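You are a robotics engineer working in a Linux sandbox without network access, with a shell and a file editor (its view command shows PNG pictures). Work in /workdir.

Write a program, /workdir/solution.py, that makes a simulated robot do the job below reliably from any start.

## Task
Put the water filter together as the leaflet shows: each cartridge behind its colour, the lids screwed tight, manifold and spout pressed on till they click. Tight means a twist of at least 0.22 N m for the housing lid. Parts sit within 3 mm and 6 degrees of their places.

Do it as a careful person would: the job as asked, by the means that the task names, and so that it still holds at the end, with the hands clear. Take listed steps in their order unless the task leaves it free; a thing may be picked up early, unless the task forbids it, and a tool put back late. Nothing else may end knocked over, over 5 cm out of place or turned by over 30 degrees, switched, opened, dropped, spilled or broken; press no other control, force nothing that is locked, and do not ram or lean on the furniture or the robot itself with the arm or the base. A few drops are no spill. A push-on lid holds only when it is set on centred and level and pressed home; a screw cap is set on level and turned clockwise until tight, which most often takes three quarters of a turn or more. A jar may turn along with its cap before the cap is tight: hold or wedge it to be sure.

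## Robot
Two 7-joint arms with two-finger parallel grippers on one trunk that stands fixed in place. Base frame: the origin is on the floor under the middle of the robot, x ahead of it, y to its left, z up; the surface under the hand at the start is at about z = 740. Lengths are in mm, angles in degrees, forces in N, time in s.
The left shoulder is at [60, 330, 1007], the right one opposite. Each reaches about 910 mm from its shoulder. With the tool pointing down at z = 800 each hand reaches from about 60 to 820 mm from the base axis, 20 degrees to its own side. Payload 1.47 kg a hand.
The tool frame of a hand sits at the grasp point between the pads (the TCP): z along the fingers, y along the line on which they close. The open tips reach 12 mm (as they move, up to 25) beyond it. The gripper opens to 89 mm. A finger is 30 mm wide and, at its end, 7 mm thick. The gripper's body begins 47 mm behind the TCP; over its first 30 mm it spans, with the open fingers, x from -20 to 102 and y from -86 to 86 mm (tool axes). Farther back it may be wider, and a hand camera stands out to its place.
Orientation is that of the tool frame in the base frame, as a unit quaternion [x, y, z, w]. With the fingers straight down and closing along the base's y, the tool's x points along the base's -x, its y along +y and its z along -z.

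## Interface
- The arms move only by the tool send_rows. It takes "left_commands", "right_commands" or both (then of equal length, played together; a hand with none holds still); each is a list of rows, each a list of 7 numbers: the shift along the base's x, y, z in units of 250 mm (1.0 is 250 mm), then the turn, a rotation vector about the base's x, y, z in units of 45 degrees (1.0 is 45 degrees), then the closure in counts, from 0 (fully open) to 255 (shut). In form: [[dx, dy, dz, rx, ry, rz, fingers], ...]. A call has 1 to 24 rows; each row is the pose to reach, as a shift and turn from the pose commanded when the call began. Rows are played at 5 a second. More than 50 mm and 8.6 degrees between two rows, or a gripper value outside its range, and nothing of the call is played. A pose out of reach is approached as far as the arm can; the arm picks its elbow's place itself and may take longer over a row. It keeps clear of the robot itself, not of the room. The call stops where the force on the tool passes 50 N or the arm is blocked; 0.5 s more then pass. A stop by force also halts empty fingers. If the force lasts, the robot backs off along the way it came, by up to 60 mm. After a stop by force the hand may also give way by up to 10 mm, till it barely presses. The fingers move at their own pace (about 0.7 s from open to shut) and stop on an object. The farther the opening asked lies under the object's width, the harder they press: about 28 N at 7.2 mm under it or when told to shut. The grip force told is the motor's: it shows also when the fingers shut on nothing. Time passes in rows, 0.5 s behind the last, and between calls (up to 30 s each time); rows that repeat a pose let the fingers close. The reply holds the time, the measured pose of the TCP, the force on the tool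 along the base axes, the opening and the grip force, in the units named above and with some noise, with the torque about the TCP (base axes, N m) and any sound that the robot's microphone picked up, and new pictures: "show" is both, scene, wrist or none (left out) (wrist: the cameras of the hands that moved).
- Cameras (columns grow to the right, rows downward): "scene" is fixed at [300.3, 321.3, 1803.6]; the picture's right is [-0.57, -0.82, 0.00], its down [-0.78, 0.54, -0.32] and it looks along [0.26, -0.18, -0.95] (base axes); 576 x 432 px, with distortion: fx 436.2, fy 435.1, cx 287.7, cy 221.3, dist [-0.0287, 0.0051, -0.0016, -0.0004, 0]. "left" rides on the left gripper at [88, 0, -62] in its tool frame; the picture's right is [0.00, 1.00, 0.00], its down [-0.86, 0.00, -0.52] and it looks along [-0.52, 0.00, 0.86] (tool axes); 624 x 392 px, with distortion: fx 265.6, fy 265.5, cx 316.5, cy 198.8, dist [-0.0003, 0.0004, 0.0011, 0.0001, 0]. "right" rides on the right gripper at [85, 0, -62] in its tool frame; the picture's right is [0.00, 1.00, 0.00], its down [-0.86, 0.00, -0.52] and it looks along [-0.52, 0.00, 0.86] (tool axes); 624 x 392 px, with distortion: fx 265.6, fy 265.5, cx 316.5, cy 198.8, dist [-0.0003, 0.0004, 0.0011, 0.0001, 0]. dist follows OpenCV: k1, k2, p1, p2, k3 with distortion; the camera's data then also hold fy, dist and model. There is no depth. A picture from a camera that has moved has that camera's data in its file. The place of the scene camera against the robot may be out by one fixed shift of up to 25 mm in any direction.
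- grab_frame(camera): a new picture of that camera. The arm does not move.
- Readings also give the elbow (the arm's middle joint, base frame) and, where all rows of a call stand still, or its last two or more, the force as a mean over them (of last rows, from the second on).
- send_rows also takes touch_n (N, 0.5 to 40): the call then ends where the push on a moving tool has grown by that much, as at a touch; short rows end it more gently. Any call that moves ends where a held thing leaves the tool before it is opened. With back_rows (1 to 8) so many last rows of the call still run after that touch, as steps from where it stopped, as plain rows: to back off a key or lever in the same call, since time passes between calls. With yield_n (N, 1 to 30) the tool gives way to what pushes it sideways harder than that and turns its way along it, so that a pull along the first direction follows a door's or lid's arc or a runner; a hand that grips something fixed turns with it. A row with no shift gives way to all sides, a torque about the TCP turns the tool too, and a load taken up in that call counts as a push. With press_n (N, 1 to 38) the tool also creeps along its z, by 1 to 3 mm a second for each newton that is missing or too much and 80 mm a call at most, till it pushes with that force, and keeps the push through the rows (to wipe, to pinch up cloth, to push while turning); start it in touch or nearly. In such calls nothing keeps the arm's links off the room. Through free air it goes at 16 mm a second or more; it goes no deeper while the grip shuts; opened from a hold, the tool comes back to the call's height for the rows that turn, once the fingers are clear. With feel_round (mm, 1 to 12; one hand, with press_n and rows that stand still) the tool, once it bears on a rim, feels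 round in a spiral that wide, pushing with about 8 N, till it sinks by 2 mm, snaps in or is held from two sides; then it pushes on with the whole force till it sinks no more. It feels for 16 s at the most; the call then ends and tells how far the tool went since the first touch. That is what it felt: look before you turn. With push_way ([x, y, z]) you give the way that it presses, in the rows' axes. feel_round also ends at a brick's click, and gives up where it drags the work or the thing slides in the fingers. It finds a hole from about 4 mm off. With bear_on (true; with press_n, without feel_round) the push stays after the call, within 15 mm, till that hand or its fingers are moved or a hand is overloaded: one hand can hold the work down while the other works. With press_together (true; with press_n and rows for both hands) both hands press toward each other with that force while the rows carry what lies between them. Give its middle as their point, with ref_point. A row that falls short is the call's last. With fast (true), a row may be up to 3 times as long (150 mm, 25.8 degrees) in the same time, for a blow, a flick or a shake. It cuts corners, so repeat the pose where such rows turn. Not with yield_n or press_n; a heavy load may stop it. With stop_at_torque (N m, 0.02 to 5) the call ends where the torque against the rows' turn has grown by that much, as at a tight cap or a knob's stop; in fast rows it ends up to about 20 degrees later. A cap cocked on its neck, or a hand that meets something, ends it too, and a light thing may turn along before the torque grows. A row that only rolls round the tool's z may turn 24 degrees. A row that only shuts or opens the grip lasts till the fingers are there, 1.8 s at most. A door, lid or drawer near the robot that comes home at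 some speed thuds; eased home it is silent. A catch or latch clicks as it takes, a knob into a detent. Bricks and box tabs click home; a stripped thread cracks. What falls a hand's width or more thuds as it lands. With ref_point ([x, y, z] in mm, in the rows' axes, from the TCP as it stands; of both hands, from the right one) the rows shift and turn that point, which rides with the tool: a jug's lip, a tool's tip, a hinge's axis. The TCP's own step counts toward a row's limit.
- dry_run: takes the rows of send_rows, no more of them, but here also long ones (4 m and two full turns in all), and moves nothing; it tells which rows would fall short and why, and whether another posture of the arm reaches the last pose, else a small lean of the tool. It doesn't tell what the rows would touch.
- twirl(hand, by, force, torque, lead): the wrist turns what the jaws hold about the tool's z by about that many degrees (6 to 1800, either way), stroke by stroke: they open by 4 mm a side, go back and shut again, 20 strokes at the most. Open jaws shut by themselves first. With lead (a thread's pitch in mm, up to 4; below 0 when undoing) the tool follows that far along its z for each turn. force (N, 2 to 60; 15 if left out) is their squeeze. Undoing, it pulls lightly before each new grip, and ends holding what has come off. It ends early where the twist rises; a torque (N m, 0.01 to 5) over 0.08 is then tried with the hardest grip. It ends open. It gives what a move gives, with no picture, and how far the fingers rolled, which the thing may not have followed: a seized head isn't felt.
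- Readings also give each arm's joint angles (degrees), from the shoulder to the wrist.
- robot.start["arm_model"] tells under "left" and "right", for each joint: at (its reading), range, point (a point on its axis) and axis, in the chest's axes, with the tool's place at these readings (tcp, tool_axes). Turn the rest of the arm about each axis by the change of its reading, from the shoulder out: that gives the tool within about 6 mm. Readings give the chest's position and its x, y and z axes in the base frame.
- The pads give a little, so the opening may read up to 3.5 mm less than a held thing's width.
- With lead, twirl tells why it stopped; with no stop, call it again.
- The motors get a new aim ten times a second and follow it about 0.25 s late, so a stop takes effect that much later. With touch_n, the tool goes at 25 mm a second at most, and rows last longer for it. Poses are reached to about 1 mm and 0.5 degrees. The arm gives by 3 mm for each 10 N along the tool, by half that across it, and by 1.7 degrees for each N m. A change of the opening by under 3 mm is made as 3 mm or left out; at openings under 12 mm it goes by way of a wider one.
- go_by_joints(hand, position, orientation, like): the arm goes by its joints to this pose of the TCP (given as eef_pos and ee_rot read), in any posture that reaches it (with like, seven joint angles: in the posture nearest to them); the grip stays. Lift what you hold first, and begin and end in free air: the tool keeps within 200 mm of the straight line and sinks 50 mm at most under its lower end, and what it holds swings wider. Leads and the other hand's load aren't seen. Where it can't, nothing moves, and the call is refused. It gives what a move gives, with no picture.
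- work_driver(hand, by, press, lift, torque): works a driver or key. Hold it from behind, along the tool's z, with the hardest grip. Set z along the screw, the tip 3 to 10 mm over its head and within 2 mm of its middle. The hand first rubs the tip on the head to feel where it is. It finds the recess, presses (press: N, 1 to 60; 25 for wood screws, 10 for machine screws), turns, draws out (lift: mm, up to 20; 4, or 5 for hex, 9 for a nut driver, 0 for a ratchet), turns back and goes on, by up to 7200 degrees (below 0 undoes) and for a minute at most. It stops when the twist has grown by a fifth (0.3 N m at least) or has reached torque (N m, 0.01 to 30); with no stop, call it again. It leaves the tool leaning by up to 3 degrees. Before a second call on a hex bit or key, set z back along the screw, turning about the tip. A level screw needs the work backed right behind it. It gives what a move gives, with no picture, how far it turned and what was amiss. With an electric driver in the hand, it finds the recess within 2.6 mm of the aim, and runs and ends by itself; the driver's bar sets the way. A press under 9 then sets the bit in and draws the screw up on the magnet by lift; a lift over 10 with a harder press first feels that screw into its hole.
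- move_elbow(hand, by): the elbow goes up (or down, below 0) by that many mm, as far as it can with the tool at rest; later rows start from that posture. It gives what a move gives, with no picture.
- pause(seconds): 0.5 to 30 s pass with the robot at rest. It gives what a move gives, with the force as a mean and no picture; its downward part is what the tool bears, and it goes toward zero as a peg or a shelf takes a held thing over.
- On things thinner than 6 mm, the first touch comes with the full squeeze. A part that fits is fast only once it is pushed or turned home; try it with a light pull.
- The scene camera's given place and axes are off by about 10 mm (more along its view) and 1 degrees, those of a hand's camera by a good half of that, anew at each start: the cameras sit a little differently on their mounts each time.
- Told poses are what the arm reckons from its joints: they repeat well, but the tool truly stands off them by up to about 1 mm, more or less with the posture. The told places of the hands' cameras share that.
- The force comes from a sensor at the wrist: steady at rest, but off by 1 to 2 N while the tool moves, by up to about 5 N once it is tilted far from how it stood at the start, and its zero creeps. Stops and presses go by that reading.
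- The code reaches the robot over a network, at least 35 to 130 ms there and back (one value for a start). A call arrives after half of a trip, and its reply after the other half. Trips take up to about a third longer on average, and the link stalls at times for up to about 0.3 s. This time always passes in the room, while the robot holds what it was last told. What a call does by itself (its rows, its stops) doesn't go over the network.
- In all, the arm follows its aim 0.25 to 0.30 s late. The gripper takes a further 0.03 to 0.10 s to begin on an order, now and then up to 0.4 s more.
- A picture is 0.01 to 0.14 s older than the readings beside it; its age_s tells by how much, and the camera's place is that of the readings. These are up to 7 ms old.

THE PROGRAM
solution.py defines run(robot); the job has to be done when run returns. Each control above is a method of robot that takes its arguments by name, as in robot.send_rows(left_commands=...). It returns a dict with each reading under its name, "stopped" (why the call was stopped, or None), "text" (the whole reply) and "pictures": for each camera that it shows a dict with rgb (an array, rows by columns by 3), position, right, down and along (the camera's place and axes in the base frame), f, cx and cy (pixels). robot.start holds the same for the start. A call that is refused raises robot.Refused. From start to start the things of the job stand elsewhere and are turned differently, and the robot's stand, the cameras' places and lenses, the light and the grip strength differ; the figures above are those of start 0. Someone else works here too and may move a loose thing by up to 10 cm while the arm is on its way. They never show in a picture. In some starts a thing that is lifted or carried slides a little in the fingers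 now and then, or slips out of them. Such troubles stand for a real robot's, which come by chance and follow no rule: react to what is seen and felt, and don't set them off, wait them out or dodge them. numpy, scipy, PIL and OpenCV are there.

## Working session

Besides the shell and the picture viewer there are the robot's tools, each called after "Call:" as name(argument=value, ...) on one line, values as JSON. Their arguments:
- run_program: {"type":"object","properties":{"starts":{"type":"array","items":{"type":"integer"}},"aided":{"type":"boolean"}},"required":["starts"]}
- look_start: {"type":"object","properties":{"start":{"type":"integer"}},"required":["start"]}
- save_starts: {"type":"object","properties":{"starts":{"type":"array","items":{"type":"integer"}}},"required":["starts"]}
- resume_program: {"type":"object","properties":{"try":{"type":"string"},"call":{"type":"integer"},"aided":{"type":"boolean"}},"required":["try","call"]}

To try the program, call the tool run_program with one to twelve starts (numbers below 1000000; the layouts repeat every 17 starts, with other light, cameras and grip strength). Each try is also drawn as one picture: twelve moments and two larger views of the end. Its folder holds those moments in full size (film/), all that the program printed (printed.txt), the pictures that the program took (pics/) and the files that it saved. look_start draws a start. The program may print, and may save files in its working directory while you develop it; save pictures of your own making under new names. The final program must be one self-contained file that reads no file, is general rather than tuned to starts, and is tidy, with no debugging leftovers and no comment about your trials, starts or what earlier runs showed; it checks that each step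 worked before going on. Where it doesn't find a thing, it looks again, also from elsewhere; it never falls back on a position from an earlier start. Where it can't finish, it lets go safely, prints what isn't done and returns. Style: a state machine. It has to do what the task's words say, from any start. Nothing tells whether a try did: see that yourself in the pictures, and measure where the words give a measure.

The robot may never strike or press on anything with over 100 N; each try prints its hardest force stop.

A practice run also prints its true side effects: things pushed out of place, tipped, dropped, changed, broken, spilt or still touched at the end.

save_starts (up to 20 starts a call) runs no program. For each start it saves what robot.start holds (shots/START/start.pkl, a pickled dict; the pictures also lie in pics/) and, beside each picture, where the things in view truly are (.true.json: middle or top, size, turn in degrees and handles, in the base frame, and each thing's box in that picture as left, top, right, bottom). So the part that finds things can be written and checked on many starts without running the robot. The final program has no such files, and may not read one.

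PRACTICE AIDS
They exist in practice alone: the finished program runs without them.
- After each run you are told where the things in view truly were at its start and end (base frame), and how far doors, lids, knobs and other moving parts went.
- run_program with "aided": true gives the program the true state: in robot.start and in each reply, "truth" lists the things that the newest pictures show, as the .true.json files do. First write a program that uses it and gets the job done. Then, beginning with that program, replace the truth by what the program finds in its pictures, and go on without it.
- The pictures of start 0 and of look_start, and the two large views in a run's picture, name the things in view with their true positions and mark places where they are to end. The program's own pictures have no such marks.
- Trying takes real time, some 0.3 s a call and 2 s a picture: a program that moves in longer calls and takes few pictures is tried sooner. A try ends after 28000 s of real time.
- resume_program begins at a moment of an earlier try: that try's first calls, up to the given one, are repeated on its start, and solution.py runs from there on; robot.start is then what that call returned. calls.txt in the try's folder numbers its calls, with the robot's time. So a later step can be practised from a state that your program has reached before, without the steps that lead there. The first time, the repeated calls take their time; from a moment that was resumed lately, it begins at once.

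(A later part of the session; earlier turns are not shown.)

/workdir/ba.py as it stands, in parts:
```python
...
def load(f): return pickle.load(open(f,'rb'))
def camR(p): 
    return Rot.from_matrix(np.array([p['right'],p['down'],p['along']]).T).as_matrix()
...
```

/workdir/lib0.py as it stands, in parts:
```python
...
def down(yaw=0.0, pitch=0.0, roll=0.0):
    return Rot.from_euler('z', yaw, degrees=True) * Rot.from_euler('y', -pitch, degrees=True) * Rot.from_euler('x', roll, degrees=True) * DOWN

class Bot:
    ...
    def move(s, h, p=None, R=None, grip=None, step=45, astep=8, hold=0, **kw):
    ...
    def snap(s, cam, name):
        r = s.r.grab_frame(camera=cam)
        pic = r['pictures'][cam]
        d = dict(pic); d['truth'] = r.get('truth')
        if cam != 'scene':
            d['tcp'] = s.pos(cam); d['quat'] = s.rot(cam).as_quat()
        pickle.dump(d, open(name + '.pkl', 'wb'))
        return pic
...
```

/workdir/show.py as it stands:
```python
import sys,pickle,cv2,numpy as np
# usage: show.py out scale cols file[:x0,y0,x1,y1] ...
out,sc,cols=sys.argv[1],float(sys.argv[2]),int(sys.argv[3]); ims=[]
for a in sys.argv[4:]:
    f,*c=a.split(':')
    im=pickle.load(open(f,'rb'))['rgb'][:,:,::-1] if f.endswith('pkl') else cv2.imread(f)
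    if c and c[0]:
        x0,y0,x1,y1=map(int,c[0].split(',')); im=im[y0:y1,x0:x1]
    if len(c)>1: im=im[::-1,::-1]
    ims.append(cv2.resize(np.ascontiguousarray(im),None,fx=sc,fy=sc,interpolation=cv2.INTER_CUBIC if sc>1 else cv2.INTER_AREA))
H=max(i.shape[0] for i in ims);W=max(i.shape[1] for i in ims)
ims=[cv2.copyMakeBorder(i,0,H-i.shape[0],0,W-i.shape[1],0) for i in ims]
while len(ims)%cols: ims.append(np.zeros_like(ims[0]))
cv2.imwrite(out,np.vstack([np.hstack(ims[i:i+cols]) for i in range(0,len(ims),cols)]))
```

```bash
cd /workdir; cat > t.py <<'EOF'
from ba import *
for h in ('right','left'):
    Q=load(f'runs/003_start0/poses_{h}.pk')
    for f,(R,c) in Q.items():
        p=load(f); R0=camR(p); T=Rot.from_quat(p['quat']).as_matrix()
        print(f[-12:], np.round(R0.T@(c-p['position']),1), np.round(Rot.from_matrix(R0.T@R).as_rotvec(degrees=True),2), 'told cam in tool',np.round(T.T@(p['position']-p['tcp']),1), p['age_s'])
EOF
python3 t.py
```

```text
right_00.pkl [  1.5   0.6 -18.7] [ 0.52 -0.22  0.04] told cam in tool [ 86.6   0.4 -61.5] 0.03
right_01.pkl [  1.7   0.5 -18.2] [ 0.45 -0.21  0.06] told cam in tool [ 86.9  -0.1 -61.8] 0.048
right_02.pkl [  1.2   0.6 -18.4] [ 0.45 -0.18  0.08] told cam in tool [ 86.6   0.1 -62.3] 0.04
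right_03.pkl [  1.4  -0.4 -17.5] [ 0.3  -0.23  0.05] told cam in tool [ 86.5   0.4 -62. ] 0.041
right_04.pkl [  1.4   0.2 -18. ] [ 0.38 -0.24  0.06] told cam in tool [ 86.5   0.4 -61.7] 0.027
right_05.pkl [  1.3   0.2 -17.8] [ 0.42 -0.25  0.01] told cam in tool [ 85.9   0.5 -61.9] 0.032
right_06.pkl [  1.5  -0.2 -17.5] [ 0.39 -0.27  0.1 ] told cam in tool [ 85.7   0.5 -62.1] 0.021
right_07.pkl [  1.3   0.1 -17.7] [ 0.44 -0.24  0.07] told cam in tool [ 86.2  -0.  -62.2] 0.033
right_08.pkl [  1.2  -0.5 -16.9] [ 0.27 -0.21  0.13] told cam in tool [ 86.2   0.4 -62.6] 0.019
right_09.pkl [  1.4   0.4 -17.6] [ 0.44 -0.25  0.07] told cam in tool [ 85.7   0.3 -63. ] 0.026
right_10.pkl [  1.2   0.1 -17.8] [ 0.4  -0.21  0.03] told cam in tool [ 85.9   0.  -62.9] 0.041
right_11.pkl [  1.4  -0.4 -17.8] [ 0.35 -0.25  0.06] told cam in tool [ 86.3  -0.1 -62.1] 0.025
right_12.pkl [  1.6  -0.1 -16.9] [ 0.36 -0.28  0.05] told cam in tool [ 86.8   0.1 -61.9] 0.02
right_13.pkl [  1.2  -0.3 -17.4] [ 0.42 -0.27  0.04] told cam in tool [ 86.5   0.2 -62.1] 0.022
right_14.pkl [ -1.1   2.8 -20.8] [1.13 0.24 0.28] told cam in tool [ 86.4   0.3 -61.8] 0.033
right_15.pkl [ -9.   -5.1 -20.7] [-1.12  2.05  1.43] told cam in tool [ 86.2  -0.8 -62.2] 0.02
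right_16.pkl [  0.7  -0.2 -18. ] [ 0.4  -0.19 -0.  ] told cam in tool [ 86.   -0.3 -62.9] 0.035
right_17.pkl [  1.5   0.4 -16.3] [ 0.42 -0.21 -0.04] told cam in tool [ 85.6   0.  -63.1] 0.024
right_18.pkl [  1.4  -0.  -18. ] [ 0.42 -0.23 -0.04] told cam in tool [ 85.9   0.1 -62.8] 0.047
right_19.pkl [  1.5   0.  -17.7] [ 0.42 -0.3   0.07] told cam in tool [ 84.7  -3.1 -61.3] 0.035
right_20.pkl [  1.5   0.3 -17.4] [ 0.44 -0.22 -0.  ] told cam in tool [ 86.9   0.1 -62. ] 0.02
/left_00.pkl [-2.2  7.5 -5.5] [-0.47  0.09 -0.16] told cam in tool [ 88.4  -0.8 -62.1] 0.043
/left_01.pkl [-1.5  6.2 -4.9] [-0.69  0.03 -0.16] told cam in tool [ 87.9  -0.6 -61.9] 0.019
/left_02.pkl [-1.7  9.2 -6.3] [-0.14 -0.03 -0.2 ] told cam in tool [ 88.2  -0.6 -61.9] 0.05
/left_03.pkl [-1.5  7.1 -5.6] [-0.57 -0.02 -0.15] told cam in tool [ 88.3  -0.5 -61.8] 0.035
/left_04.pkl [-2.4  5.6 -4.6] [-0.84  0.16 -0.11] told cam in tool [ 87.8  -0.6 -61.8] 0.039
/left_05.pkl [ 0.2  4.3 -2.7] [-1.02 -0.33 -0.48] told cam in tool [ 88.7  -0.3 -62. ] 0.028
/left_06.pkl [-1.9  6.6 -5.3] [-0.61  0.16 -0.33] told cam in tool [ 87.9  -0.7 -62. ] 0.035
/left_07.pkl [-1.1  5.8 -4.8] [-0.65 -0.23 -0.03] told cam in tool [ 88.3  -0.6 -62.1] 0.043
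/left_08.pkl [-1.9  8.5 -7. ] [ 0.03 -0.18 -0.13] told cam in tool [ 88.3  -0.2 -62.1] 0.031
/left_09.pkl [-1.5  6.8 -5.3] [-0.58 -0.21 -0.09] told cam in tool [ 88.5  -1.  -62.1] 0.018
/left_10.pkl [-1.5  6.6 -5.5] [-0.67 -0.11 -0.06] told cam in tool [ 87.8  -0.3 -61.6] 0.029
/left_11.pkl [-1.9  6.5 -5.3] [-0.64 -0.11 -0.12] told cam in tool [ 88.7  -0.1 -62. ] 0.022
```

```bash
cd /workdir; cat > geo.py <<'EOF'
from ba import *
def view(f):
    import os
    p=load(f); h='right' if 'right' in os.path.basename(f) else 'left'
    R,c=load(os.path.dirname(f)+f'/poses_{h}.pk')[f]; p['R'],p['c']=R,c; return p
def proj(p,X,s=1.0065):
    Y=(np.asarray(X,float)-p['c'])@p['R']; x,y=Y[...,0]/Y[...,2]*s,Y[...,1]/Y[...,2]*s
    k1,k2,p1,p2,_=p['dist']; r2=x*x+y*y; f=1+k1*r2+k2*r2*r2
    return np.stack([p['f']*(x*f+2*p1*x*y+p2*(r2+2*x*x))+p['cx'],p['fy']*(y*f+p1*(r2+2*y*y)+2*p2*x*y)+p['cy']],-1)
def rect(p,O,A,B,ar,br,sc=4,gain=1.6,grid=10):
    a=np.arange(ar[0],ar[1],1/sc); b=np.arange(br[1],br[0],-1/sc)
    X=np.array(O,float)+a[None,:,None]*np.array(A,float)+b[:,None,None]*np.array(B,float)
    uv=proj(p,X).astype(np.float32)
    im=cv2.remap(p['rgb'],uv[...,0],uv[...,1],cv2.INTER_CUBIC)[:,:,::-1]
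    im=np.ascontiguousarray(np.clip(im*gain,0,255).astype(np.uint8))
    if grid:
      for t in range(int(np.ceil(ar[0]/grid)*grid),ar[1],grid):
        x=int((t-ar[0])*sc); cv2.putText(im,str(t),(x-10,10),0,0.35,(0,255,255),1)
        for w in range(int(np.ceil(br[0]/grid)*grid),br[1],grid):
            y=int((br[1]-w)*sc); cv2.drawMarker(im,(x,y),(0,0,255),cv2.MARKER_CROSS,5,1)
      for w in range(int(np.ceil(br[0]/grid)*grid),br[1],grid):
        cv2.putText(im,str(w),(0,int((br[1]-w)*sc)+4),0,0.35,(0,255,255),1)
    return im
EOF
cat > t.py <<'EOF'
from geo import *
a=np.radians(-92); U=np.array([np.cos(a),np.sin(a),0]); V=np.array([-np.sin(a),np.cos(a),0]); Z=np.array([0,0,1.])
O=np.array([575,155,740.])
D='runs/003_start0/right_%02d.pkl'
ims=[rect(view(D%0),O+26*Z,U,V,(-160,160),(-70,70),5),rect(view(D%9),O+13*V,U,Z,(-160,160),(0,165),5)]
cv2.imwrite('tmp/a.png',np.vstack(ims))
EOF
python3 t.py
```

```text
(no output)
```

View /workdir/tmp/a.png

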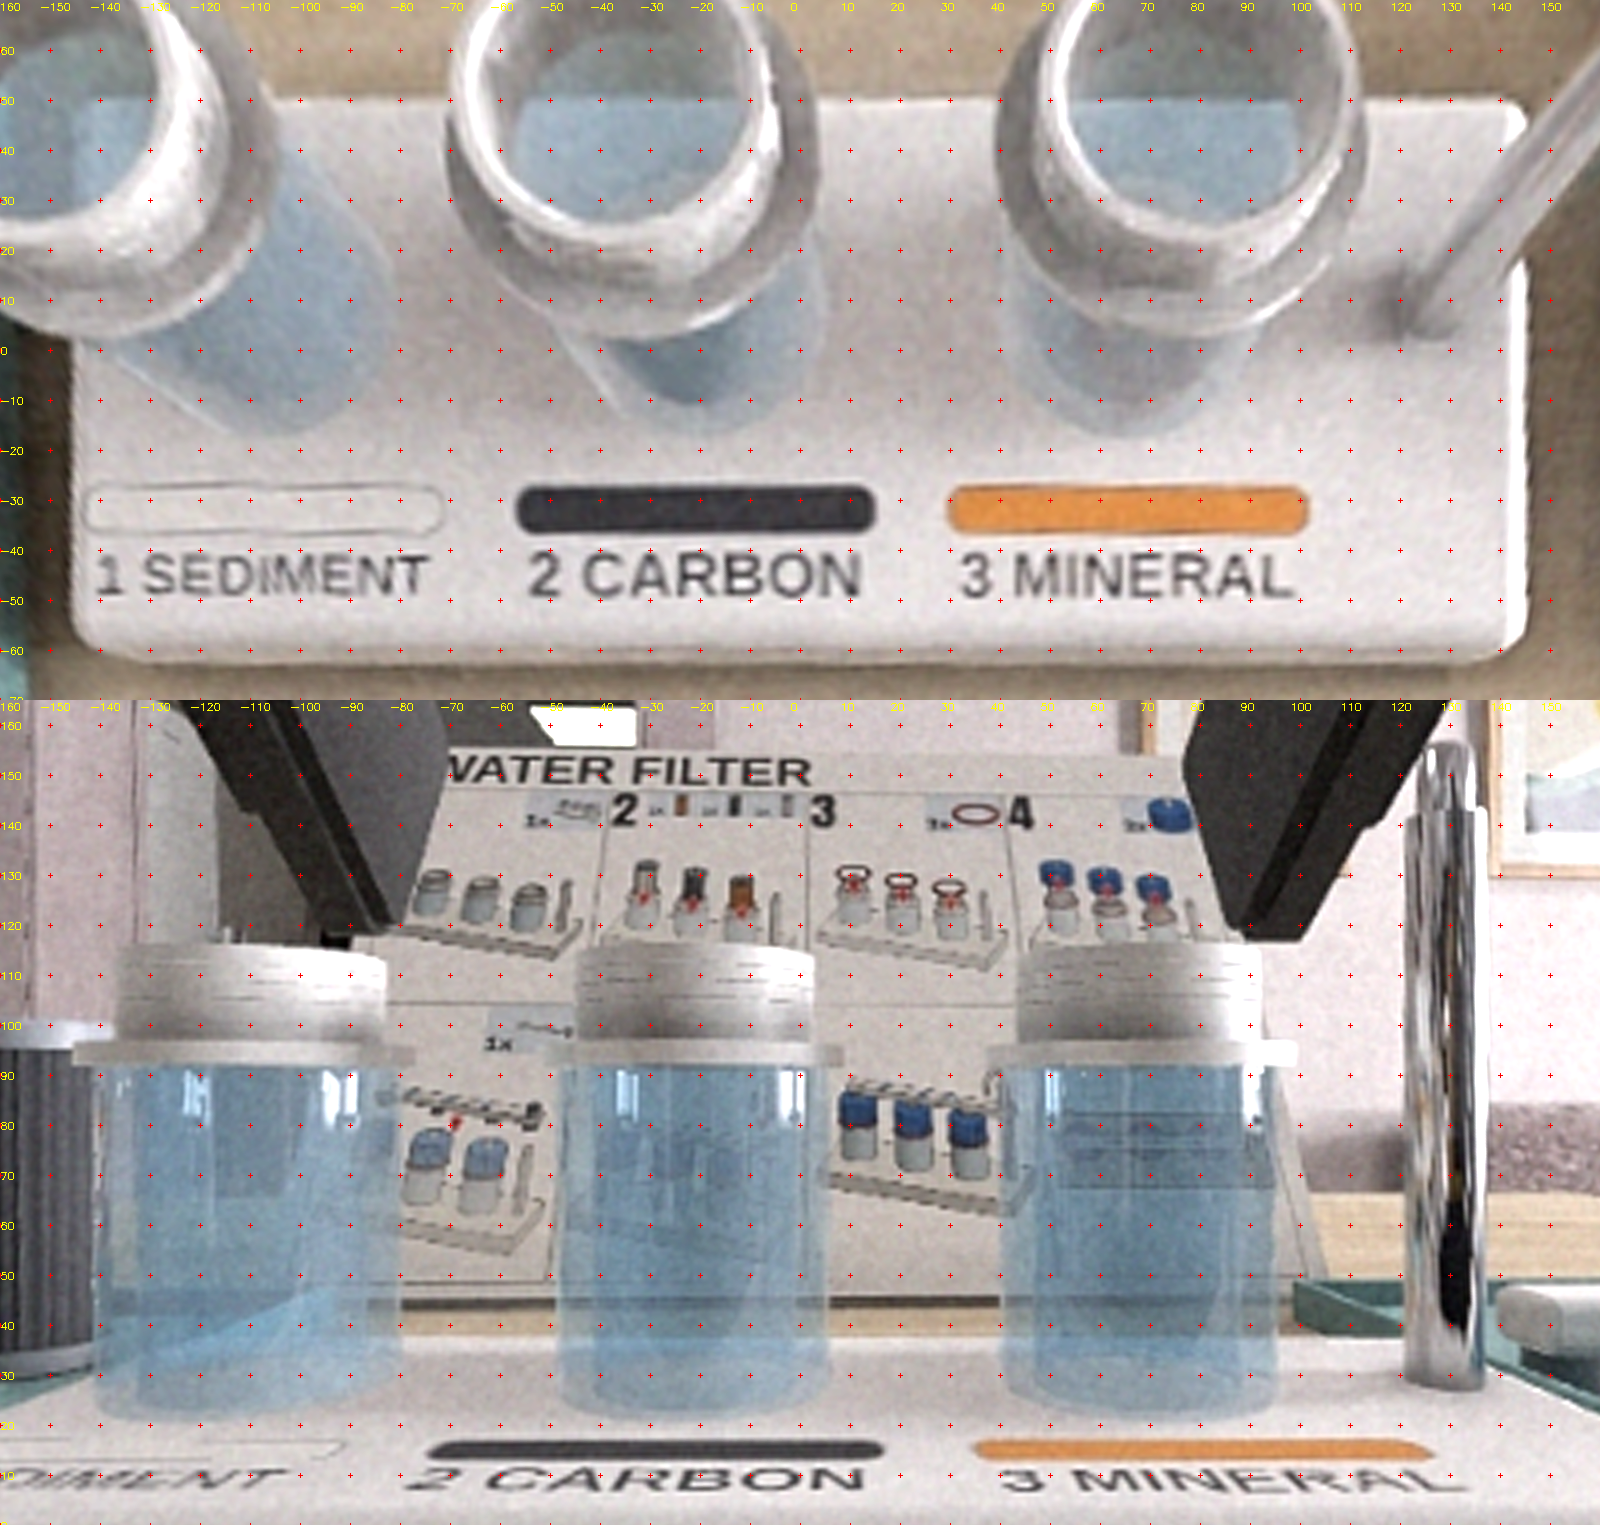

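```bash
cd /workdir; cat > fit0.py <<'EOF'
from geo import *
from scipy.ndimage import map_coordinates
def circle(c,r,n=48,a0=0,a1=360):
    t=np.radians(np.linspace(a0,a1,n,endpoint=False)); 
    return np.array(c)+r*np.c_[np.cos(t),np.sin(t),0*t], np.c_[-np.sin(t),np.cos(t),0*t]
def line(a,b,n=12):
    a,b=np.array(a,float),np.array(b,float); return np.linspace(a,b,n),np.tile((b-a)/np.linalg.norm(b-a),(n,1))
def sides(c,r,z0,z1,eye,n=8):
    d=np.array(eye[:2])-c[:2]; D=np.linalg.norm(d); a=np.arctan2(d[1],d[0]); b=np.arccos(r/D)
    return cat([line([c[0]+r*np.cos(a+s*b),c[1]+r*np.sin(a+s*b),z0],[c[0]+r*np.cos(a+s*b),c[1]+r*np.sin(a+s*b),z1],n) for s in(-1,1)])
def cat(L): return np.vstack([l[0] for l in L]),np.vstack([l[1] for l in L])
def fit(model,x0,views,sig,reaches=(4,3,2,1.5,1.5),out=None,sc=4):
    x=np.array(x0,float)
    for p in views:
        if 'sm' not in p: p['sm']=cv2.GaussianBlur(p['rgb'].astype(np.float32),(0,0),0.6)
    for reach in reaches:
        obs=[]
        for p in views:
            X,T=model(x,p); uv=proj(p,X); t=proj(p,X+T*0.1)-uv; t/=np.linalg.norm(t,axis=1,keepdims=True); n=np.c_[-t[:,1],t[:,0]]
            s=np.arange(-reach-.5,reach+.51,0.25)
            q=uv[:,None]+s[None,:,None]*n[:,None]
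            v=sum(cv2.remap(p['sm'],(q[...,0]+k*t[:,:1]).astype(np.float32),(q[...,1]+k*t[:,1:]).astype(np.float32),cv2.INTER_CUBIC) for k in(-1,0,1))/3
            g=np.linalg.norm(v[:,4:]-v[:,:-4],axis=2); s=s[2:-2]; k=g.argmax(1)
            ok=(k>0)&(k<len(s)-1)&(g.max(1)>4)&(uv[:,0]>3)&(uv[:,0]<620)&(uv[:,1]>3)&(uv[:,1]<388)
            obs.append((uv+s[k][:,None]*n,n,ok))
        def res(y):
            return np.concatenate([((proj(p,model(y,p)[0])-e)*n).sum(1)[ok] for p,(e,n,ok) in zip(views,obs)]+[(y-x0)/np.array(sig)*0.3])
        x=least_squares(res,x,loss='cauchy',f_scale=0.4).x
    print('n',len(res(x)),'med',np.median(np.abs(res(x))).round(2),np.round(x,2).tolist())
    if out:
        ims=[]
        for p in views:
            uv=proj(p,model(x,p)[0]); lo=np.clip(uv.min(0)-12,0,[600,370]).astype(int); hi=np.clip(uv.max(0)+12,lo+10,[624,392]).astype(int)
            im=cv2.resize(np.clip(p['rgb'][lo[1]:hi[1],lo[0]:hi[0],::-1]*1.5,0,255).astype(np.uint8),None,fx=sc,fy=sc,interpolation=cv2.INTER_CUBIC)
            for u in uv: cv2.circle(im,tuple(int(k) for k in((u-lo+.5)*sc-.5)),1,(0,0,255),-1)
            ims.append(im[::-1,::-1])
        W=max(i.shape[1] for i in ims); H=max(i.shape[0] for i in ims)
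        if W>H*1.3: cv2.imwrite(out,np.vstack([cv2.copyMakeBorder(i,0,0,0,W-i.shape[1],0) for i in ims]))
        else: cv2.imwrite(out,np.hstack([cv2.copyMakeBorder(i,0,H-i.shape[0],0,0,0) for i in ims]))
    return x
def place(M,O,yaw):
    R=Rot.from_euler('z',yaw,degrees=True).as_matrix(); return M[0]@R.T+O,M[1]@R.T
EOF
cat > t.py <<'EOF'
from fit0 import *
np.set_printoptions(suppress=True)
D='runs/003_start0/right_%02d.pkl'
V=[view(D%k) for k in (0,3,4,5,6,7,8,11)]
O=np.array([575,155,740.])
def bar(u,v,z,L,W):
    r=W/2
    return cat([line([u-L/2+r,v+s*r,z],[u+L/2-r,v+s*r,z],14) for s in(-1,1)]+[line([u+s*L/2,v-.7,z],[u+s*L/2,v+.7,z],3) for s in(-1,1)])
m=lambda x,p: place(cat([bar(x[0],x[2],x[3],x[4],x[5]),bar(x[1],x[2],x[3],x[4],x[5])]),O,x[6])
x=fit(m,[-20,65,-33,29,71,10,-92],V,[10]*7)
yaw=x[6]
m=lambda x,p: place(cat([circle([x[k],x[3],x[4]],r) for k in range(3) for r in x[5:6]]),O,yaw)
x=fit(m,[-105,-20,65,8,115,19.5],V,[10]*6)
c=x.copy()
m=lambda x,p: place(cat([circle([c[k],c[3],x[0]],x[1]) for k in range(3)]),O,yaw)
x=fit(m,[115,23],V,[10]*2,reaches=(1.5,1.5,1.5)); d=x.copy()
m=lambda x,p: place(cat([circle([c[k],c[3],x[0]],x[1],24,170,370) for k in range(3)]),O,yaw)
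x=fit(m,[97,29],V,[10]*2,reaches=(2,1.5,1.5)); e=x.copy()
m=lambda x,p: place(cat([circle([c[k],c[3],z],r) for k in range(3) for z,r in (c[4:6],d,e)]),O,yaw)
fit(m,[0.],[V[1],V[6]],[1],reaches=(1,),out='tmp/a.png',sc=4)
S=[view(D%k) for k in (8,9,10,3,5,6)]
def m(x,p):
    cc=place((np.array([[x[0],x[1],0]]),np.zeros((1,3))),O,yaw)[0][0]
    return sides(cc,x[2],740+45,740+135,p['c'],20)
fit(m,[125,8,7],S,[10]*3)
def m(x,p):
    L=[]
    for k in range(3):
        cc=place((np.array([[c[k],c[3],0]]),np.zeros((1,3))),O,yaw)[0][0]
        L.append(sides(cc,x[0],740+101,740+112,p['c'],8))
    return cat(L)
fit(m,[23],S[:3],[10])
EOF
python3 t.py
```

```text
n 551 med 0.25 [-20.14, 64.84, -33.09, 30.68, 71.01, 9.72, -92.04]
n 980 med 0.29 [-104.79, -19.51, 65.67, 6.92, 112.07, 19.75]
n 896 med 0.42 [113.18, 22.79]
n 407 med 0.45 [95.75, 29.61]
n 511 med 0.25 [0.0]
n 220 med 0.5 [124.79, 7.04, 6.51]
n 135 med 0.56 [22.67]
```

View /workdir/tmp/a.png

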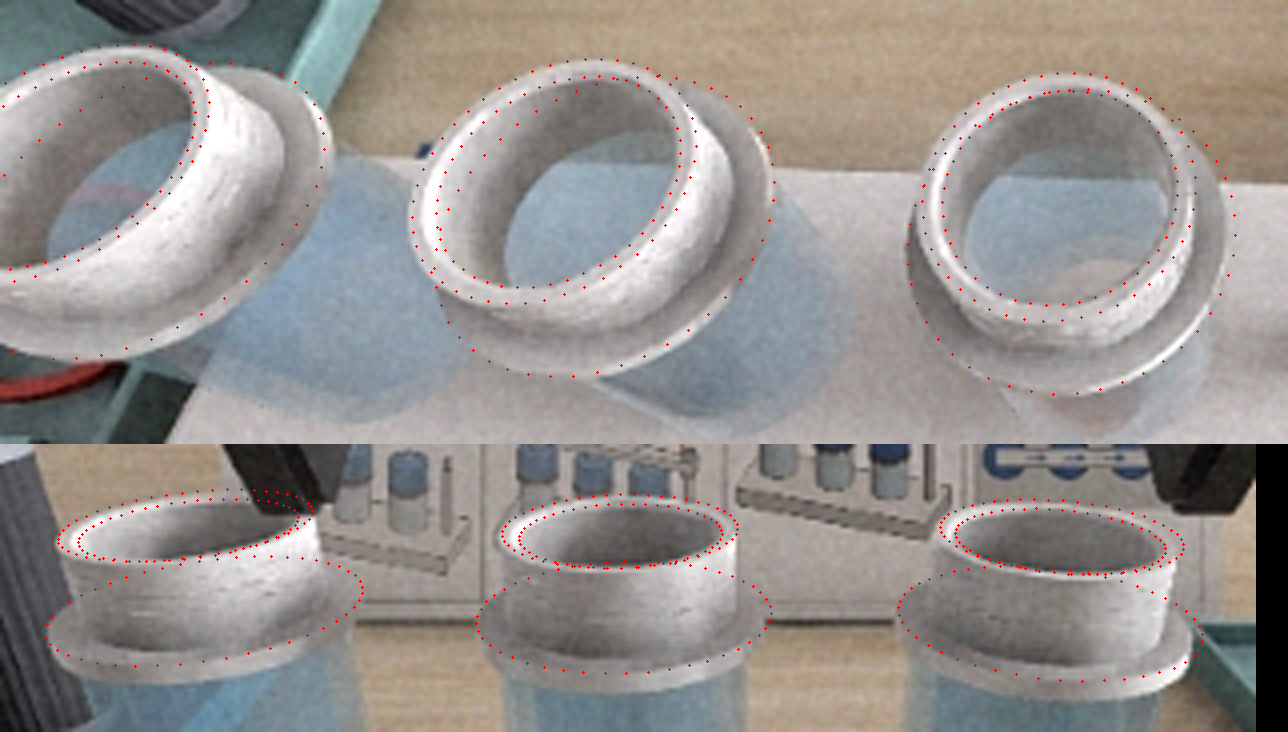

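```bash
cd /workdir
cat > t.py <<'EOF'
from geo import *
U=np.array([0,-1.,0]); V=np.array([1.,0,0]); Z=np.array([0,0,1.])
D='runs/003_start0/right_%02d.pkl'
O=np.array([650,-160,746.])
ims=[rect(view(D%13),O+32*Z,U,V,(-140,140),(-25,25),6),rect(view(D%16),O,U,Z,(-140,140),(-5,50),6)]
a=rect(view(D%17),[725,-160,746],U,Z,(-60,80),(0,110),6)
b=rect(view(D%18),[560,-160,746],U,Z,(-70,70),(-10,100),6)
cv2.imwrite('tmp/a.png',np.vstack(ims+[np.hstack([a,b])]))
EOF
python3 t.py
```

```text
(no output)
```

View /workdir/tmp/a.png

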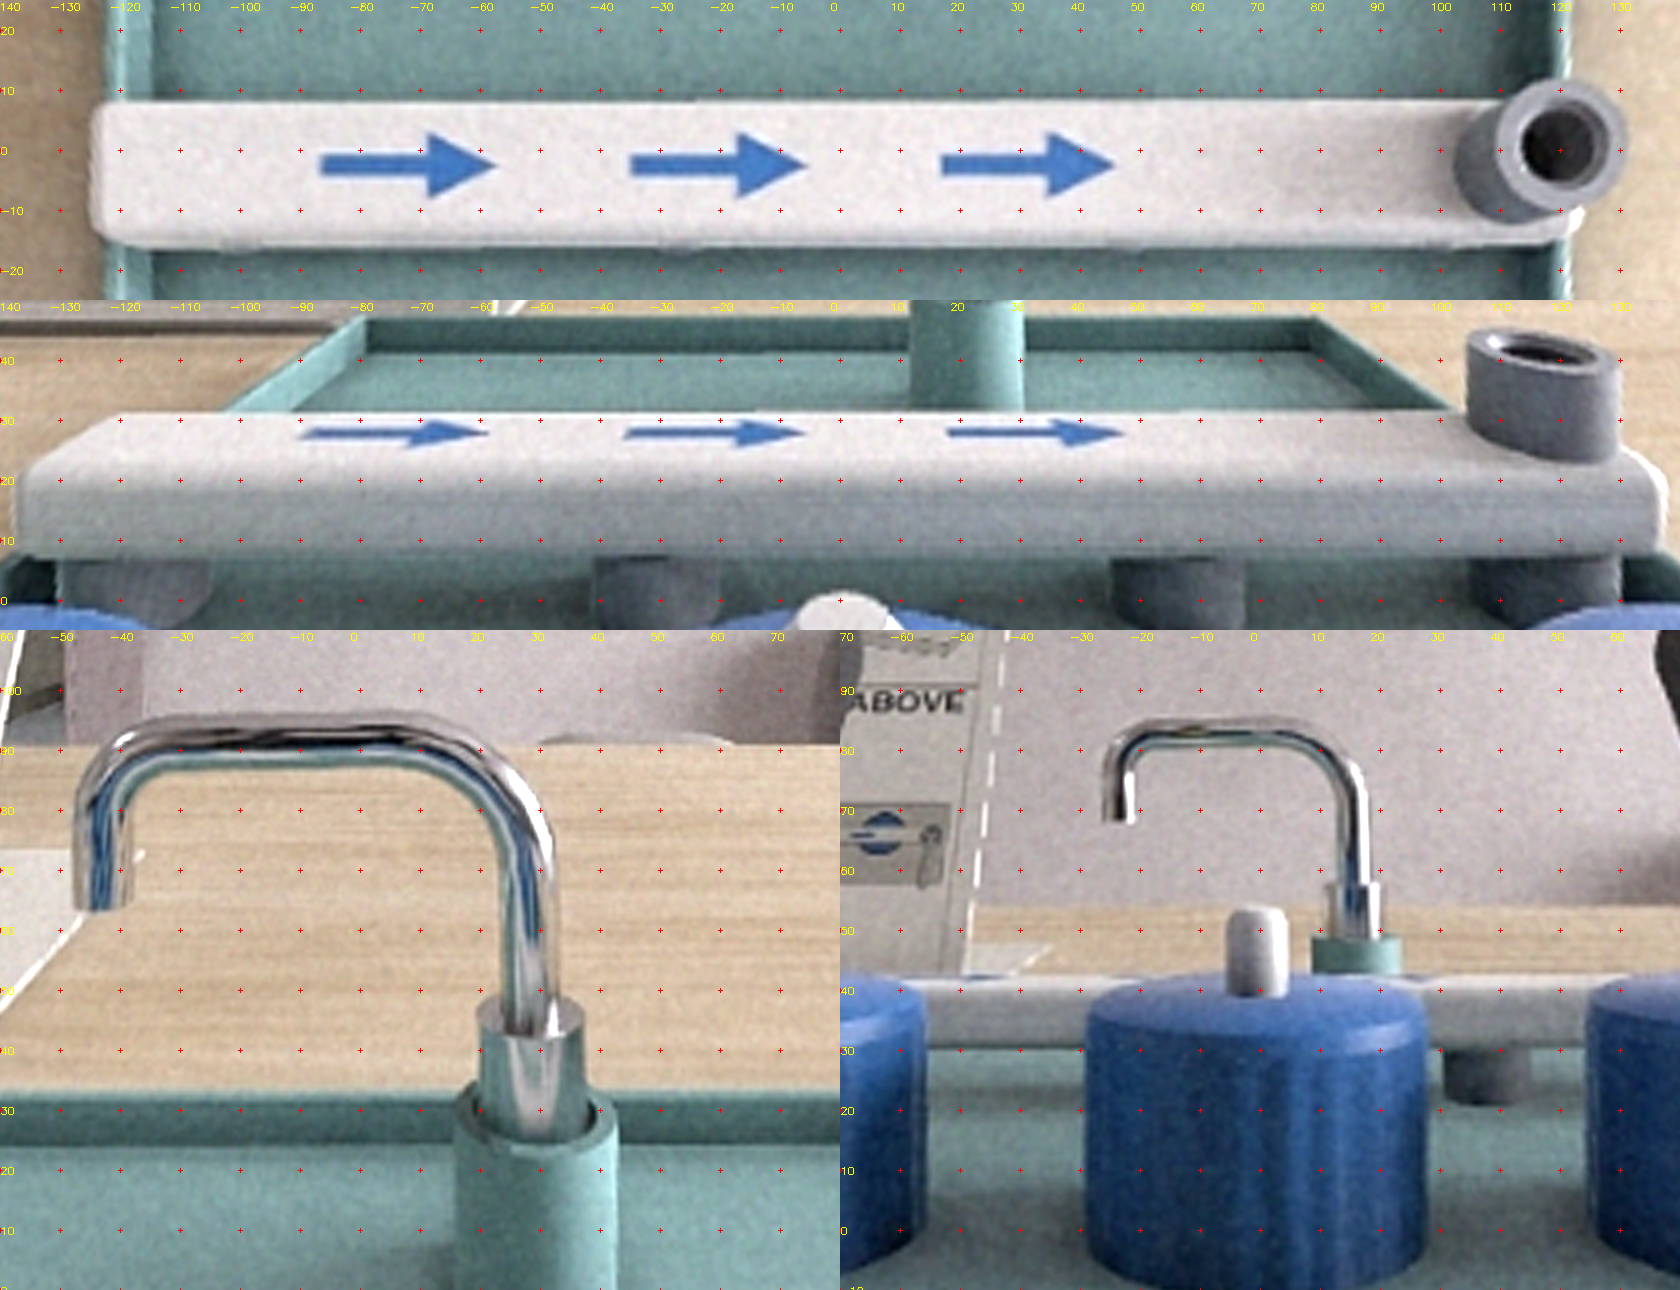

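```bash
cd /workdir
cat > t.py <<'EOF'
from geo import *
ims=[]
for s,h in ((0,'right'),(0,'left'),(3,'right'),(5,'left'),(9,'right'),(11,'left')):
    p=load(f'shots/{s}/start.pkl')['pictures'][h]
    im=(255*(p['rgb'][215:392,60:580,::-1]/255.)**0.6).astype(np.uint8)
    ims.append(cv2.resize(im,None,fx=1.8,fy=1.8,interpolation=cv2.INTER_CUBIC))
cv2.imwrite('tmp/a.png',np.vstack([np.hstack(ims[i:i+2]) for i in (0,2,4)]))
for s in range(17):
    d=load(f'shots/{s}/start.pkl')
    for h in('left','right'):
        p=d['pictures'][h]; T=Rot.from_quat(d[h+'_ee_rot']).as_matrix()
        print(s,h,p['f'],p['fy'],p['cx'],p['cy'],p['dist'],np.round(T.T@(p['position']-d[h+'_eef_pos']),1),np.round(T.T@p['along'],3),np.round(T.T@p['right'],3),p['rgb'].mean((0,1)).round(),d[h+'_opening']) if s<6 else 0
EOF
python3 t.py
```

```text
0 left 265.6 265.5 316.5 198.8 [-0.0003  0.0004  0.0011  0.0001  0.    ] [ 88.2  -0.8 -62.1] [-0.518  0.     0.855] [-0.  1. -0.] [96. 91. 86.] 88.7
0 right 265.6 265.5 316.5 198.8 [-0.0003  0.0004  0.0011  0.0001  0.    ] [ 86.5   0.5 -62.1] [-0.518  0.     0.855] [-0.  1. -0.] [101.  97.  92.] 88.7
1 left 265.6 265.5 316.5 198.8 [-0.0003  0.0004  0.0011  0.0001  0.    ] [ 85.6   0.4 -63.2] [-0.517  0.     0.856] [0. 1. 0.] [100.  91.  82.] 88.9
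1 right 265.6 265.5 316.5 198.8 [-0.0003  0.0004  0.0011  0.0001  0.    ] [ 85.1  -1.2 -63.5] [-0.517  0.     0.856] [-0.001  1.    -0.001] [88. 79. 71.] 88.9
2 left 265.6 265.5 316.5 198.8 [-0.0003  0.0004  0.0011  0.0001  0.    ] [ 85.4  -0.3 -63. ] [-0.516 -0.     0.856] [0.001 1.    0.   ] [132. 121. 111.] 89.0
2 right 265.6 265.5 316.5 198.8 [-0.0003  0.0004  0.0011  0.0001  0.    ] [ 86.2  -1.3 -63.5] [-0.515 -0.001  0.857] [-0.001  1.     0.   ] [158. 135. 121.] 89.0
3 left 265.6 265.5 316.5 198.8 [-0.0003  0.0004  0.0011  0.0001  0.    ] [ 85.6   0.2 -63.1] [-0.516  0.     0.857] [ 0.  1. -0.] [120. 110. 101.] 88.8
3 right 265.6 265.5 316.5 198.8 [-0.0003  0.0004  0.0011  0.0001  0.    ] [ 86.   -0.9 -63.4] [-0.516 -0.001  0.857] [0.    1.    0.001] [98. 91. 87.] 88.8
4 left 265.6 265.5 316.5 198.8 [-0.0003  0.0004  0.0011  0.0001  0.    ] [ 87.    0.1 -63.2] [-0.517 -0.002  0.856] [0.    1.    0.002] [108.  99.  88.] 88.8
4 right 265.6 265.5 316.5 198.8 [-0.0003  0.0004  0.0011  0.0001  0.    ] [ 86.5   1.1 -63.5] [-0.517 -0.002  0.856] [-0.     1.     0.002] [100.  93.  85.] 88.8
5 left 265.6 265.5 316.5 198.8 [-0.0003  0.0004  0.0011  0.0001  0.    ] [ 86.6  -0.6 -63. ] [-0.517  0.001  0.856] [ 0.001  1.    -0.   ] [104.  95.  88.] 88.8
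5 right 265.6 265.5 316.5 198.8 [-0.0003  0.0004  0.0011  0.0001  0.    ] [ 89.2   0.4 -62.5] [-0.517 -0.     0.856] [0. 1. 0.] [111. 101.  95.] 88.8
```

View /workdir/tmp/a.png

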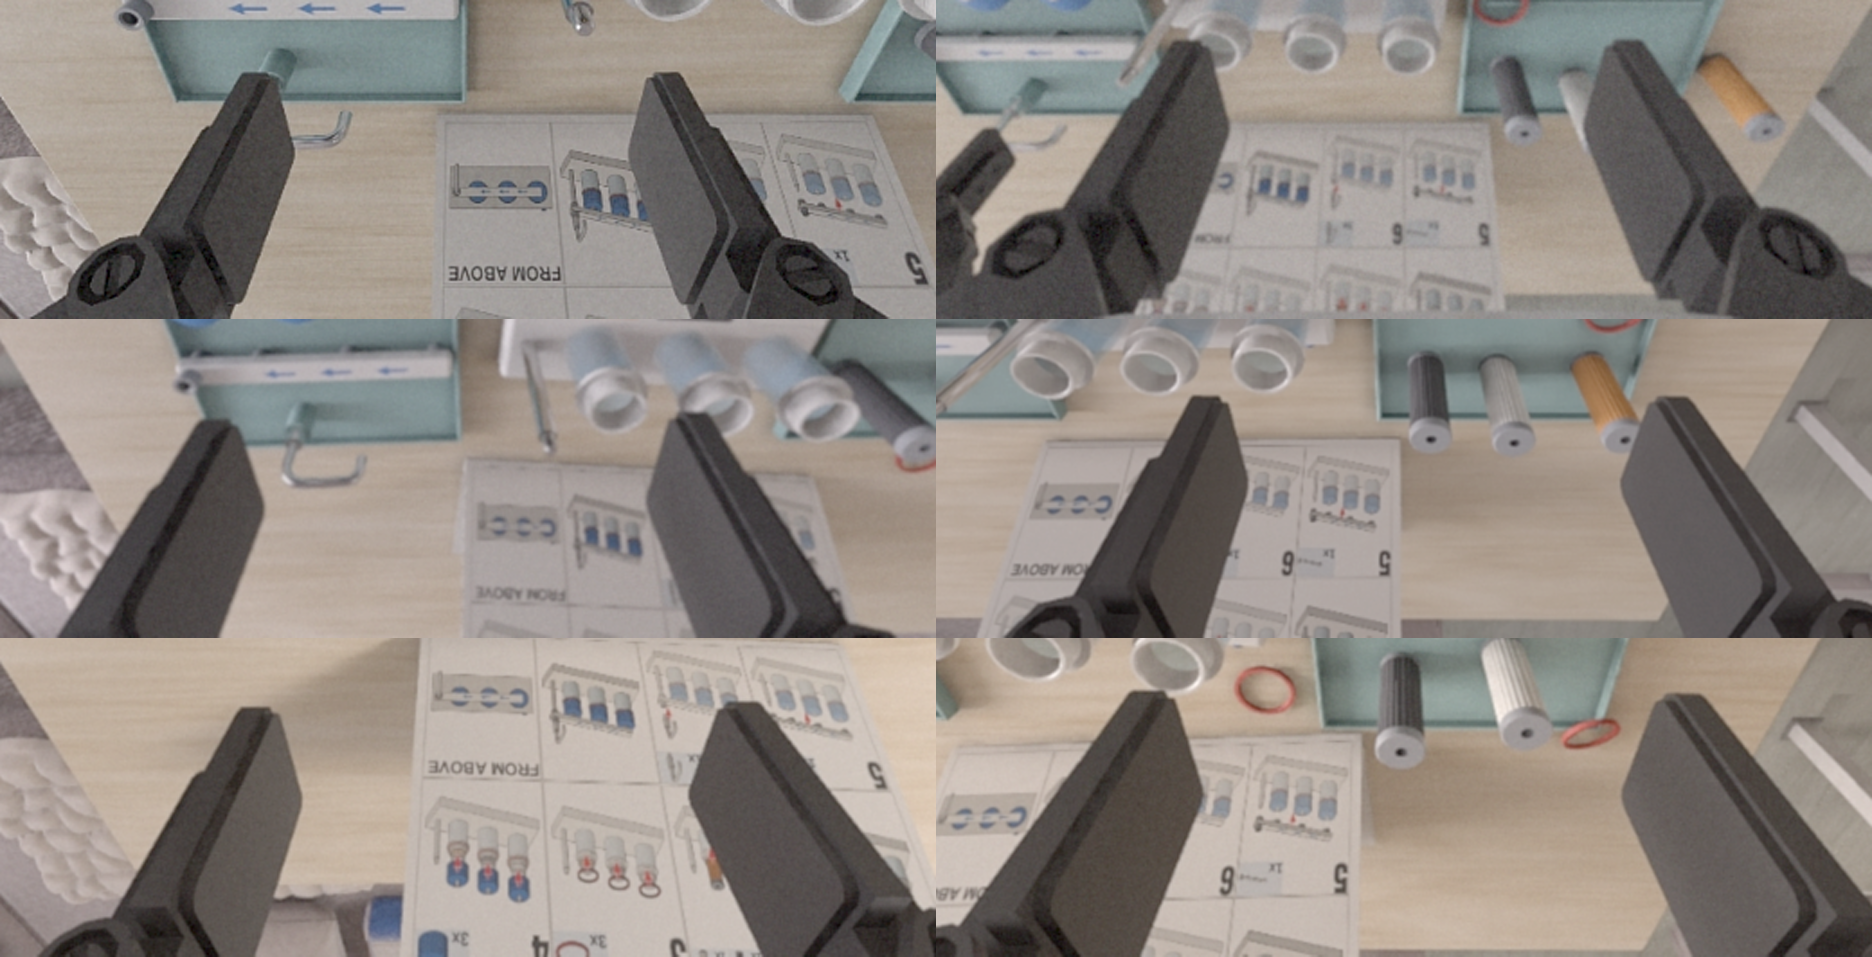

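```bash
cd /workdir; cat > solution.py <<'EOF'
import sys; sys.path.insert(0, '/workdir')
from lib0 import *
def brief(r, h):
    return ' '.join(str(r[h + k]) for k in ('_eef_pos', '_ft_force', '_ft_torque', '_opening', '_gripper_force')) + ' ' + str(r['stopped']) + ' ' + ' | '.join(l for l in r['text'].split('\n') if l.split(':')[0].split('_')[0] not in ('left', 'right', 'time', 'chest position', 'chest axes') and 'joints allow' not in l)
def run(robot):
    b = Bot(robot)
    h = 'right'
    b.move('left', [450, 450, 1000], down(20))
    b.move(h, [640, -380, 1000], down(-30))
    b.move(h, [640, -380, 800], down(-30))
    for g in (0, 40, 80, 120, 160, 200, 240, 255):
        b.move(h, [640, -380, 775], grip=g, hold=3)
        b.snap(h, f'fing_{g}')
        r = b.move(h, [640, -380, 740], step=2, touch_n=3)
        print(g, brief(r, h))
    b.move(h, [640, -380, 900], grip=0)
    h = 'left'
    a = np.radians(-92.04); U = np.array([np.cos(a), np.sin(a), 0]); V = np.array([-np.sin(a), np.cos(a), 0])
    H = [np.array([575, 155, 740.]) + u * U + 7 * V for u in (-104.6, -19.6, 65.4)]
    for k, (c, yaw) in enumerate((([714, 459, 846], 30), ([695, 377, 846], 30), ([698, 625, 840], 45))):
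        c = np.array(c, float)
        b.move(h, c + [0, 0, 110], down(yaw), grip=60)
        b.move(h, c + [0, 0, 7], hold=1); 
        r = b.move(h, grip=175, hold=3); print('grip', brief(r, h))
        b.move(h, c + [0, 0, 140]); b.snap(h, f'cart{k}_held')
        b.move(h, H[k] + [0, 0, 112.5 + 107 + 15], down(0), hold=1); b.snap(h, f'cart{k}_over')
        r = b.move(h, H[k] + [0, 0, 112.5 + 107 + 8 ]); 
        r = b.move(h, H[k] + [0, 0, 130], step=8, touch_n=6); print('in', brief(r, h)); b.snap(h, f'cart{k}_in')
        r = b.move(h, grip=90, hold=2); print('open', brief(r, h))
        b.move(h, H[k] + [0, 0, 220])
    b.move(h, [560, 160, 960], grip=0); b.snap(h, 'done')
EOF
```

```text
(no output)
```

Call:
run_program(starts=[0], aided=true)

```text
start 0: the program ran to its end; ended at 100 s after 66 calls; force stops 0; side effects: wf mineral on the floor; picture: runs/004_start0/film.png
truly, at the start (base frame, mm): water filter base middle [575.0, 155.0, 817.0], turned -92.0 degrees; sediment cartridge middle [714.0, 459.0, 796.0], turned 179.0 degrees; sealing ring middle [535.0, 516.0, 753.0], turned -47.0 degrees; carbon cartridge middle [695.0, 377.0, 796.0], turned -90.0 degrees; sealing ring middle [491.0, 352.0, 754.0], turned 102.0 degrees; mineral cartridge middle [698.0, 625.0, 790.0], turned -11.0 degrees; sealing ring middle [600.0, 359.0, 753.0], turned -48.0 degrees; housing lid middle [560.0, -77.0, 772.0], turned -90.0 degrees; housing lid middle [560.0, -160.0, 772.0], turned -90.0 degrees; housing lid middle [560.0, -243.0, 772.0], turned -90.0 degrees; pipe manifold middle [650.0, -160.0, 767.0], turned -90.0 degrees; swivel spout middle [725.0, -156.0, 795.0], turned -180.0 degrees; filter lid tray middle [635.0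, -160.0, 758.0], turned -90.0 degrees; water filter leaflet middle [892.0, 156.0, 873.0], turned -90.0 degrees
truly, at the end (base frame, mm): water filter base middle [575.0, 155.0, 817.0], turned -92.0 degrees; sediment cartridge middle [589.0, 260.0, 820.0], turned 147.0 degrees; sealing ring middle [535.0, 516.0, 753.0], turned -47.0 degrees; carbon cartridge middle [584.0, 173.0, 820.0], turned -155.0 degrees; sealing ring middle [491.0, 352.0, 754.0], turned 102.0 degrees; sealing ring middle [600.0, 359.0, 753.0], turned -48.0 degrees; housing lid middle [560.0, -77.0, 772.0], turned -90.0 degrees; housing lid middle [560.0, -160.0, 772.0], turned -90.0 degrees; housing lid middle [560.0, -243.0, 772.0], turned -90.0 degrees; pipe manifold middle [650.0, -160.0, 767.0], turned -90.0 degrees; swivel spout middle [725.0, -156.0, 795.0], turned -180.0 degrees; filter lid tray middle [635.0, -160.0, 758.0], turned -90.0 degrees; water filter leaflet middle [892.0, 156.0, 873.0], turned -90.0 degrees; cartridge tray middle [635.0, 460.0, 748.0], turned -90.0 degrees
n row 8 (right hand): the force on the tool changed by as much as was asked; the commanded pose now lies on the row's line, as far along as the tool got stopped in row 8 (right hand): the force on the tool changed by as much as was asked; the commanded pose now lies on the row's line, as far along as the tool got
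grip [714.1, 458.8, 852.1] [0.2, -0.3, 0.2] [0.03, 0.03, 0.0] 36.4 27.6 None 
STOP left stopped in row 13 (left hand): the force on the tool changed by as much as was asked; the commanded pose now lies on the row's line, as far along as the tool got
in [587.2, 259.3, 876.3] [-0.3, 0.0, 0.6] [0.05, 0.0, 0.01] 36.4 27.0 stopped in row 13 (left hand): the force on the tool changed by as much as was asked; the commanded pose now lies on the row's line, as far along as the tool got stopped in row 13 (left hand): the force on the tool changed by as much as was asked; the commanded pose now lies on the row's line, as far along as the tool got
open [586.4, 260.1, 876.4] [0.0, -0.1, -0.1] [0.02, -0.02, 0.0] 57.1 0.0 None 
grip [694.0, 377.2, 853.8] [-0.1, -0.1, 2.5] [0.0, 0.06, -0.01] 36.4 27.5 None 
STOP left stopped in row 13 (left hand): the force on the tool changed by as much as was asked; the commanded pose now lies on the row's line, as far along as the tool got
in [583.5, 174.8, 877.9] [0.4, -0.4, 0.5] [0.09, -0.04, -0.01] 36.4 27.4 stopped in row 13 (left hand): the force on the tool changed by as much as was asked; the commanded pose now lies on the row's line, as far along as the tool got stopped in row 13 (left hand): the force on the tool changed by as much as was asked; the commanded pose now lies on the row's line, as far along as the tool got
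open [583.3, 174.6, 877.9] [0.3, -0.2, -0.1] [0.03, 0.05, -0.01] 57.1 0.2 None 
grip [698.4, 625.2, 848.0] [-0.5, 0.0, 1.9] [-0.01, -0.01, -0.02] 36.4 27.7 None 
STOP left stopped in row 3 (left hand): the force on the tool changed by as much as was asked; the commanded pose now lies on the row's line, as far along as the tool got
in [579.9, 89.6, 959.0] [0.0, -0.2, 0.0] [0.04, 0.01, 0.0] 36.4 27.3 stopped in row 3 (left hand): the force on the tool changed by as much as was asked; the commanded pose now lies on the row's line, as far along as the tool got stopped in row 3 (left hand): the force on the tool changed by as much as was asked; the commanded pose now lies on the row's line, as far along as the tool got
open [579.9, 89.6, 959.0] [-0.2, -0.1, 0.1] [0.01, -0.05, 0.0] 57.5 0.2 None heard: thud
```

```bash
cd /workdir; R=runs/004_start0; grep -v STOP $R/printed.txt | head -8 | cut -c1-100; python3 show.py tmp/a.png 1 3 $R/cart0_held.pkl::r $R/cart0_over.pkl::r $R/cart0_in.pkl::r $R/cart2_held.pkl::r $R/cart2_over.pkl::r $R/cart2_in.pkl::r $R/fing_0.pkl::r $R/fing_120.pkl::r $R/fing_255.pkl::r; python3 -c "
import pickle
for k in range(3):
  for n in ('held','over','in'):
    d=pickle.load(open('$R/cart%d_%s.pkl'%(k,n),'rb')); print(n,d['tcp'],[(t['centre'],t['tilt']) for t in d['truth'] if ['sed','carb','min'][k] in t['name']])
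"
```

```text
0 [639.5, -380.5, 751.4] [0.1, -0.1, 0.5] [0.02, 0.0, 0.0] 88.7 0.8 stopped in row 14 (right hand): 
40 [640.0, -379.8, 756.6] [-0.3, 0.1, 0.5] [0.01, -0.02, 0.0] 74.8 0.0 stopped in row 12 (right hand
80 [640.0, -380.2, 760.1] [0.2, 0.2, 0.4] [-0.03, -0.01, -0.01] 61.2 0.1 stopped in row 10 (right ha
120 [640.1, -379.6, 762.5] [-0.1, 0.1, 0.6] [-0.03, 0.01, -0.01] 47.3 0.3 stopped in row 9 (right ha
160 [640.2, -379.8, 763.9] [-0.4, -0.1, 0.7] [-0.02, -0.02, 0.0] 33.3 0.0 stopped in row 8 (right ha
200 [640.0, -380.4, 764.2] [-0.3, 0.0, 0.5] [-0.02, 0.0, 0.0] 18.7 0.0 stopped in row 8 (right hand)
240 [640.3, -380.0, 764.1] [-0.1, -0.1, 0.7] [0.0, 0.01, 0.0] 5.4 0.1 stopped in row 8 (right hand):
255 [639.9, -379.8, 763.5] [0.0, 0.0, 0.5] [-0.01, -0.03, 0.0] 0.0 18.5 stopped in row 8 (right hand
held [714.  457.8 984.5] [([714.0, 458.0, 929.0], 0)]
over [585.6 261.1 975.2] [([586.0, 261.0, 919.0], 0)]
in [587.2 259.3 876.3] [([587.0, 259.0, 820.0], 0)]
held [695.2 376.3 984.4] [([696.0, 377.0, 927.0], 0)]
over [582.9 174.6 975.9] [([584.0, 174.0, 918.0], 1)]
in [583.5 174.8 877.9] [([584.0, 174.0, 820.0], 0)]
held [696.2 624.2 934.9] [([696.0, 624.0, 877.0], 0)]
over [579.4  89.4 974.6] [([590.0, 90.0, 918.0], 16)]
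in [579.9  89.6 959. ] [([590.0, 90.0, 902.0], 16)]
```

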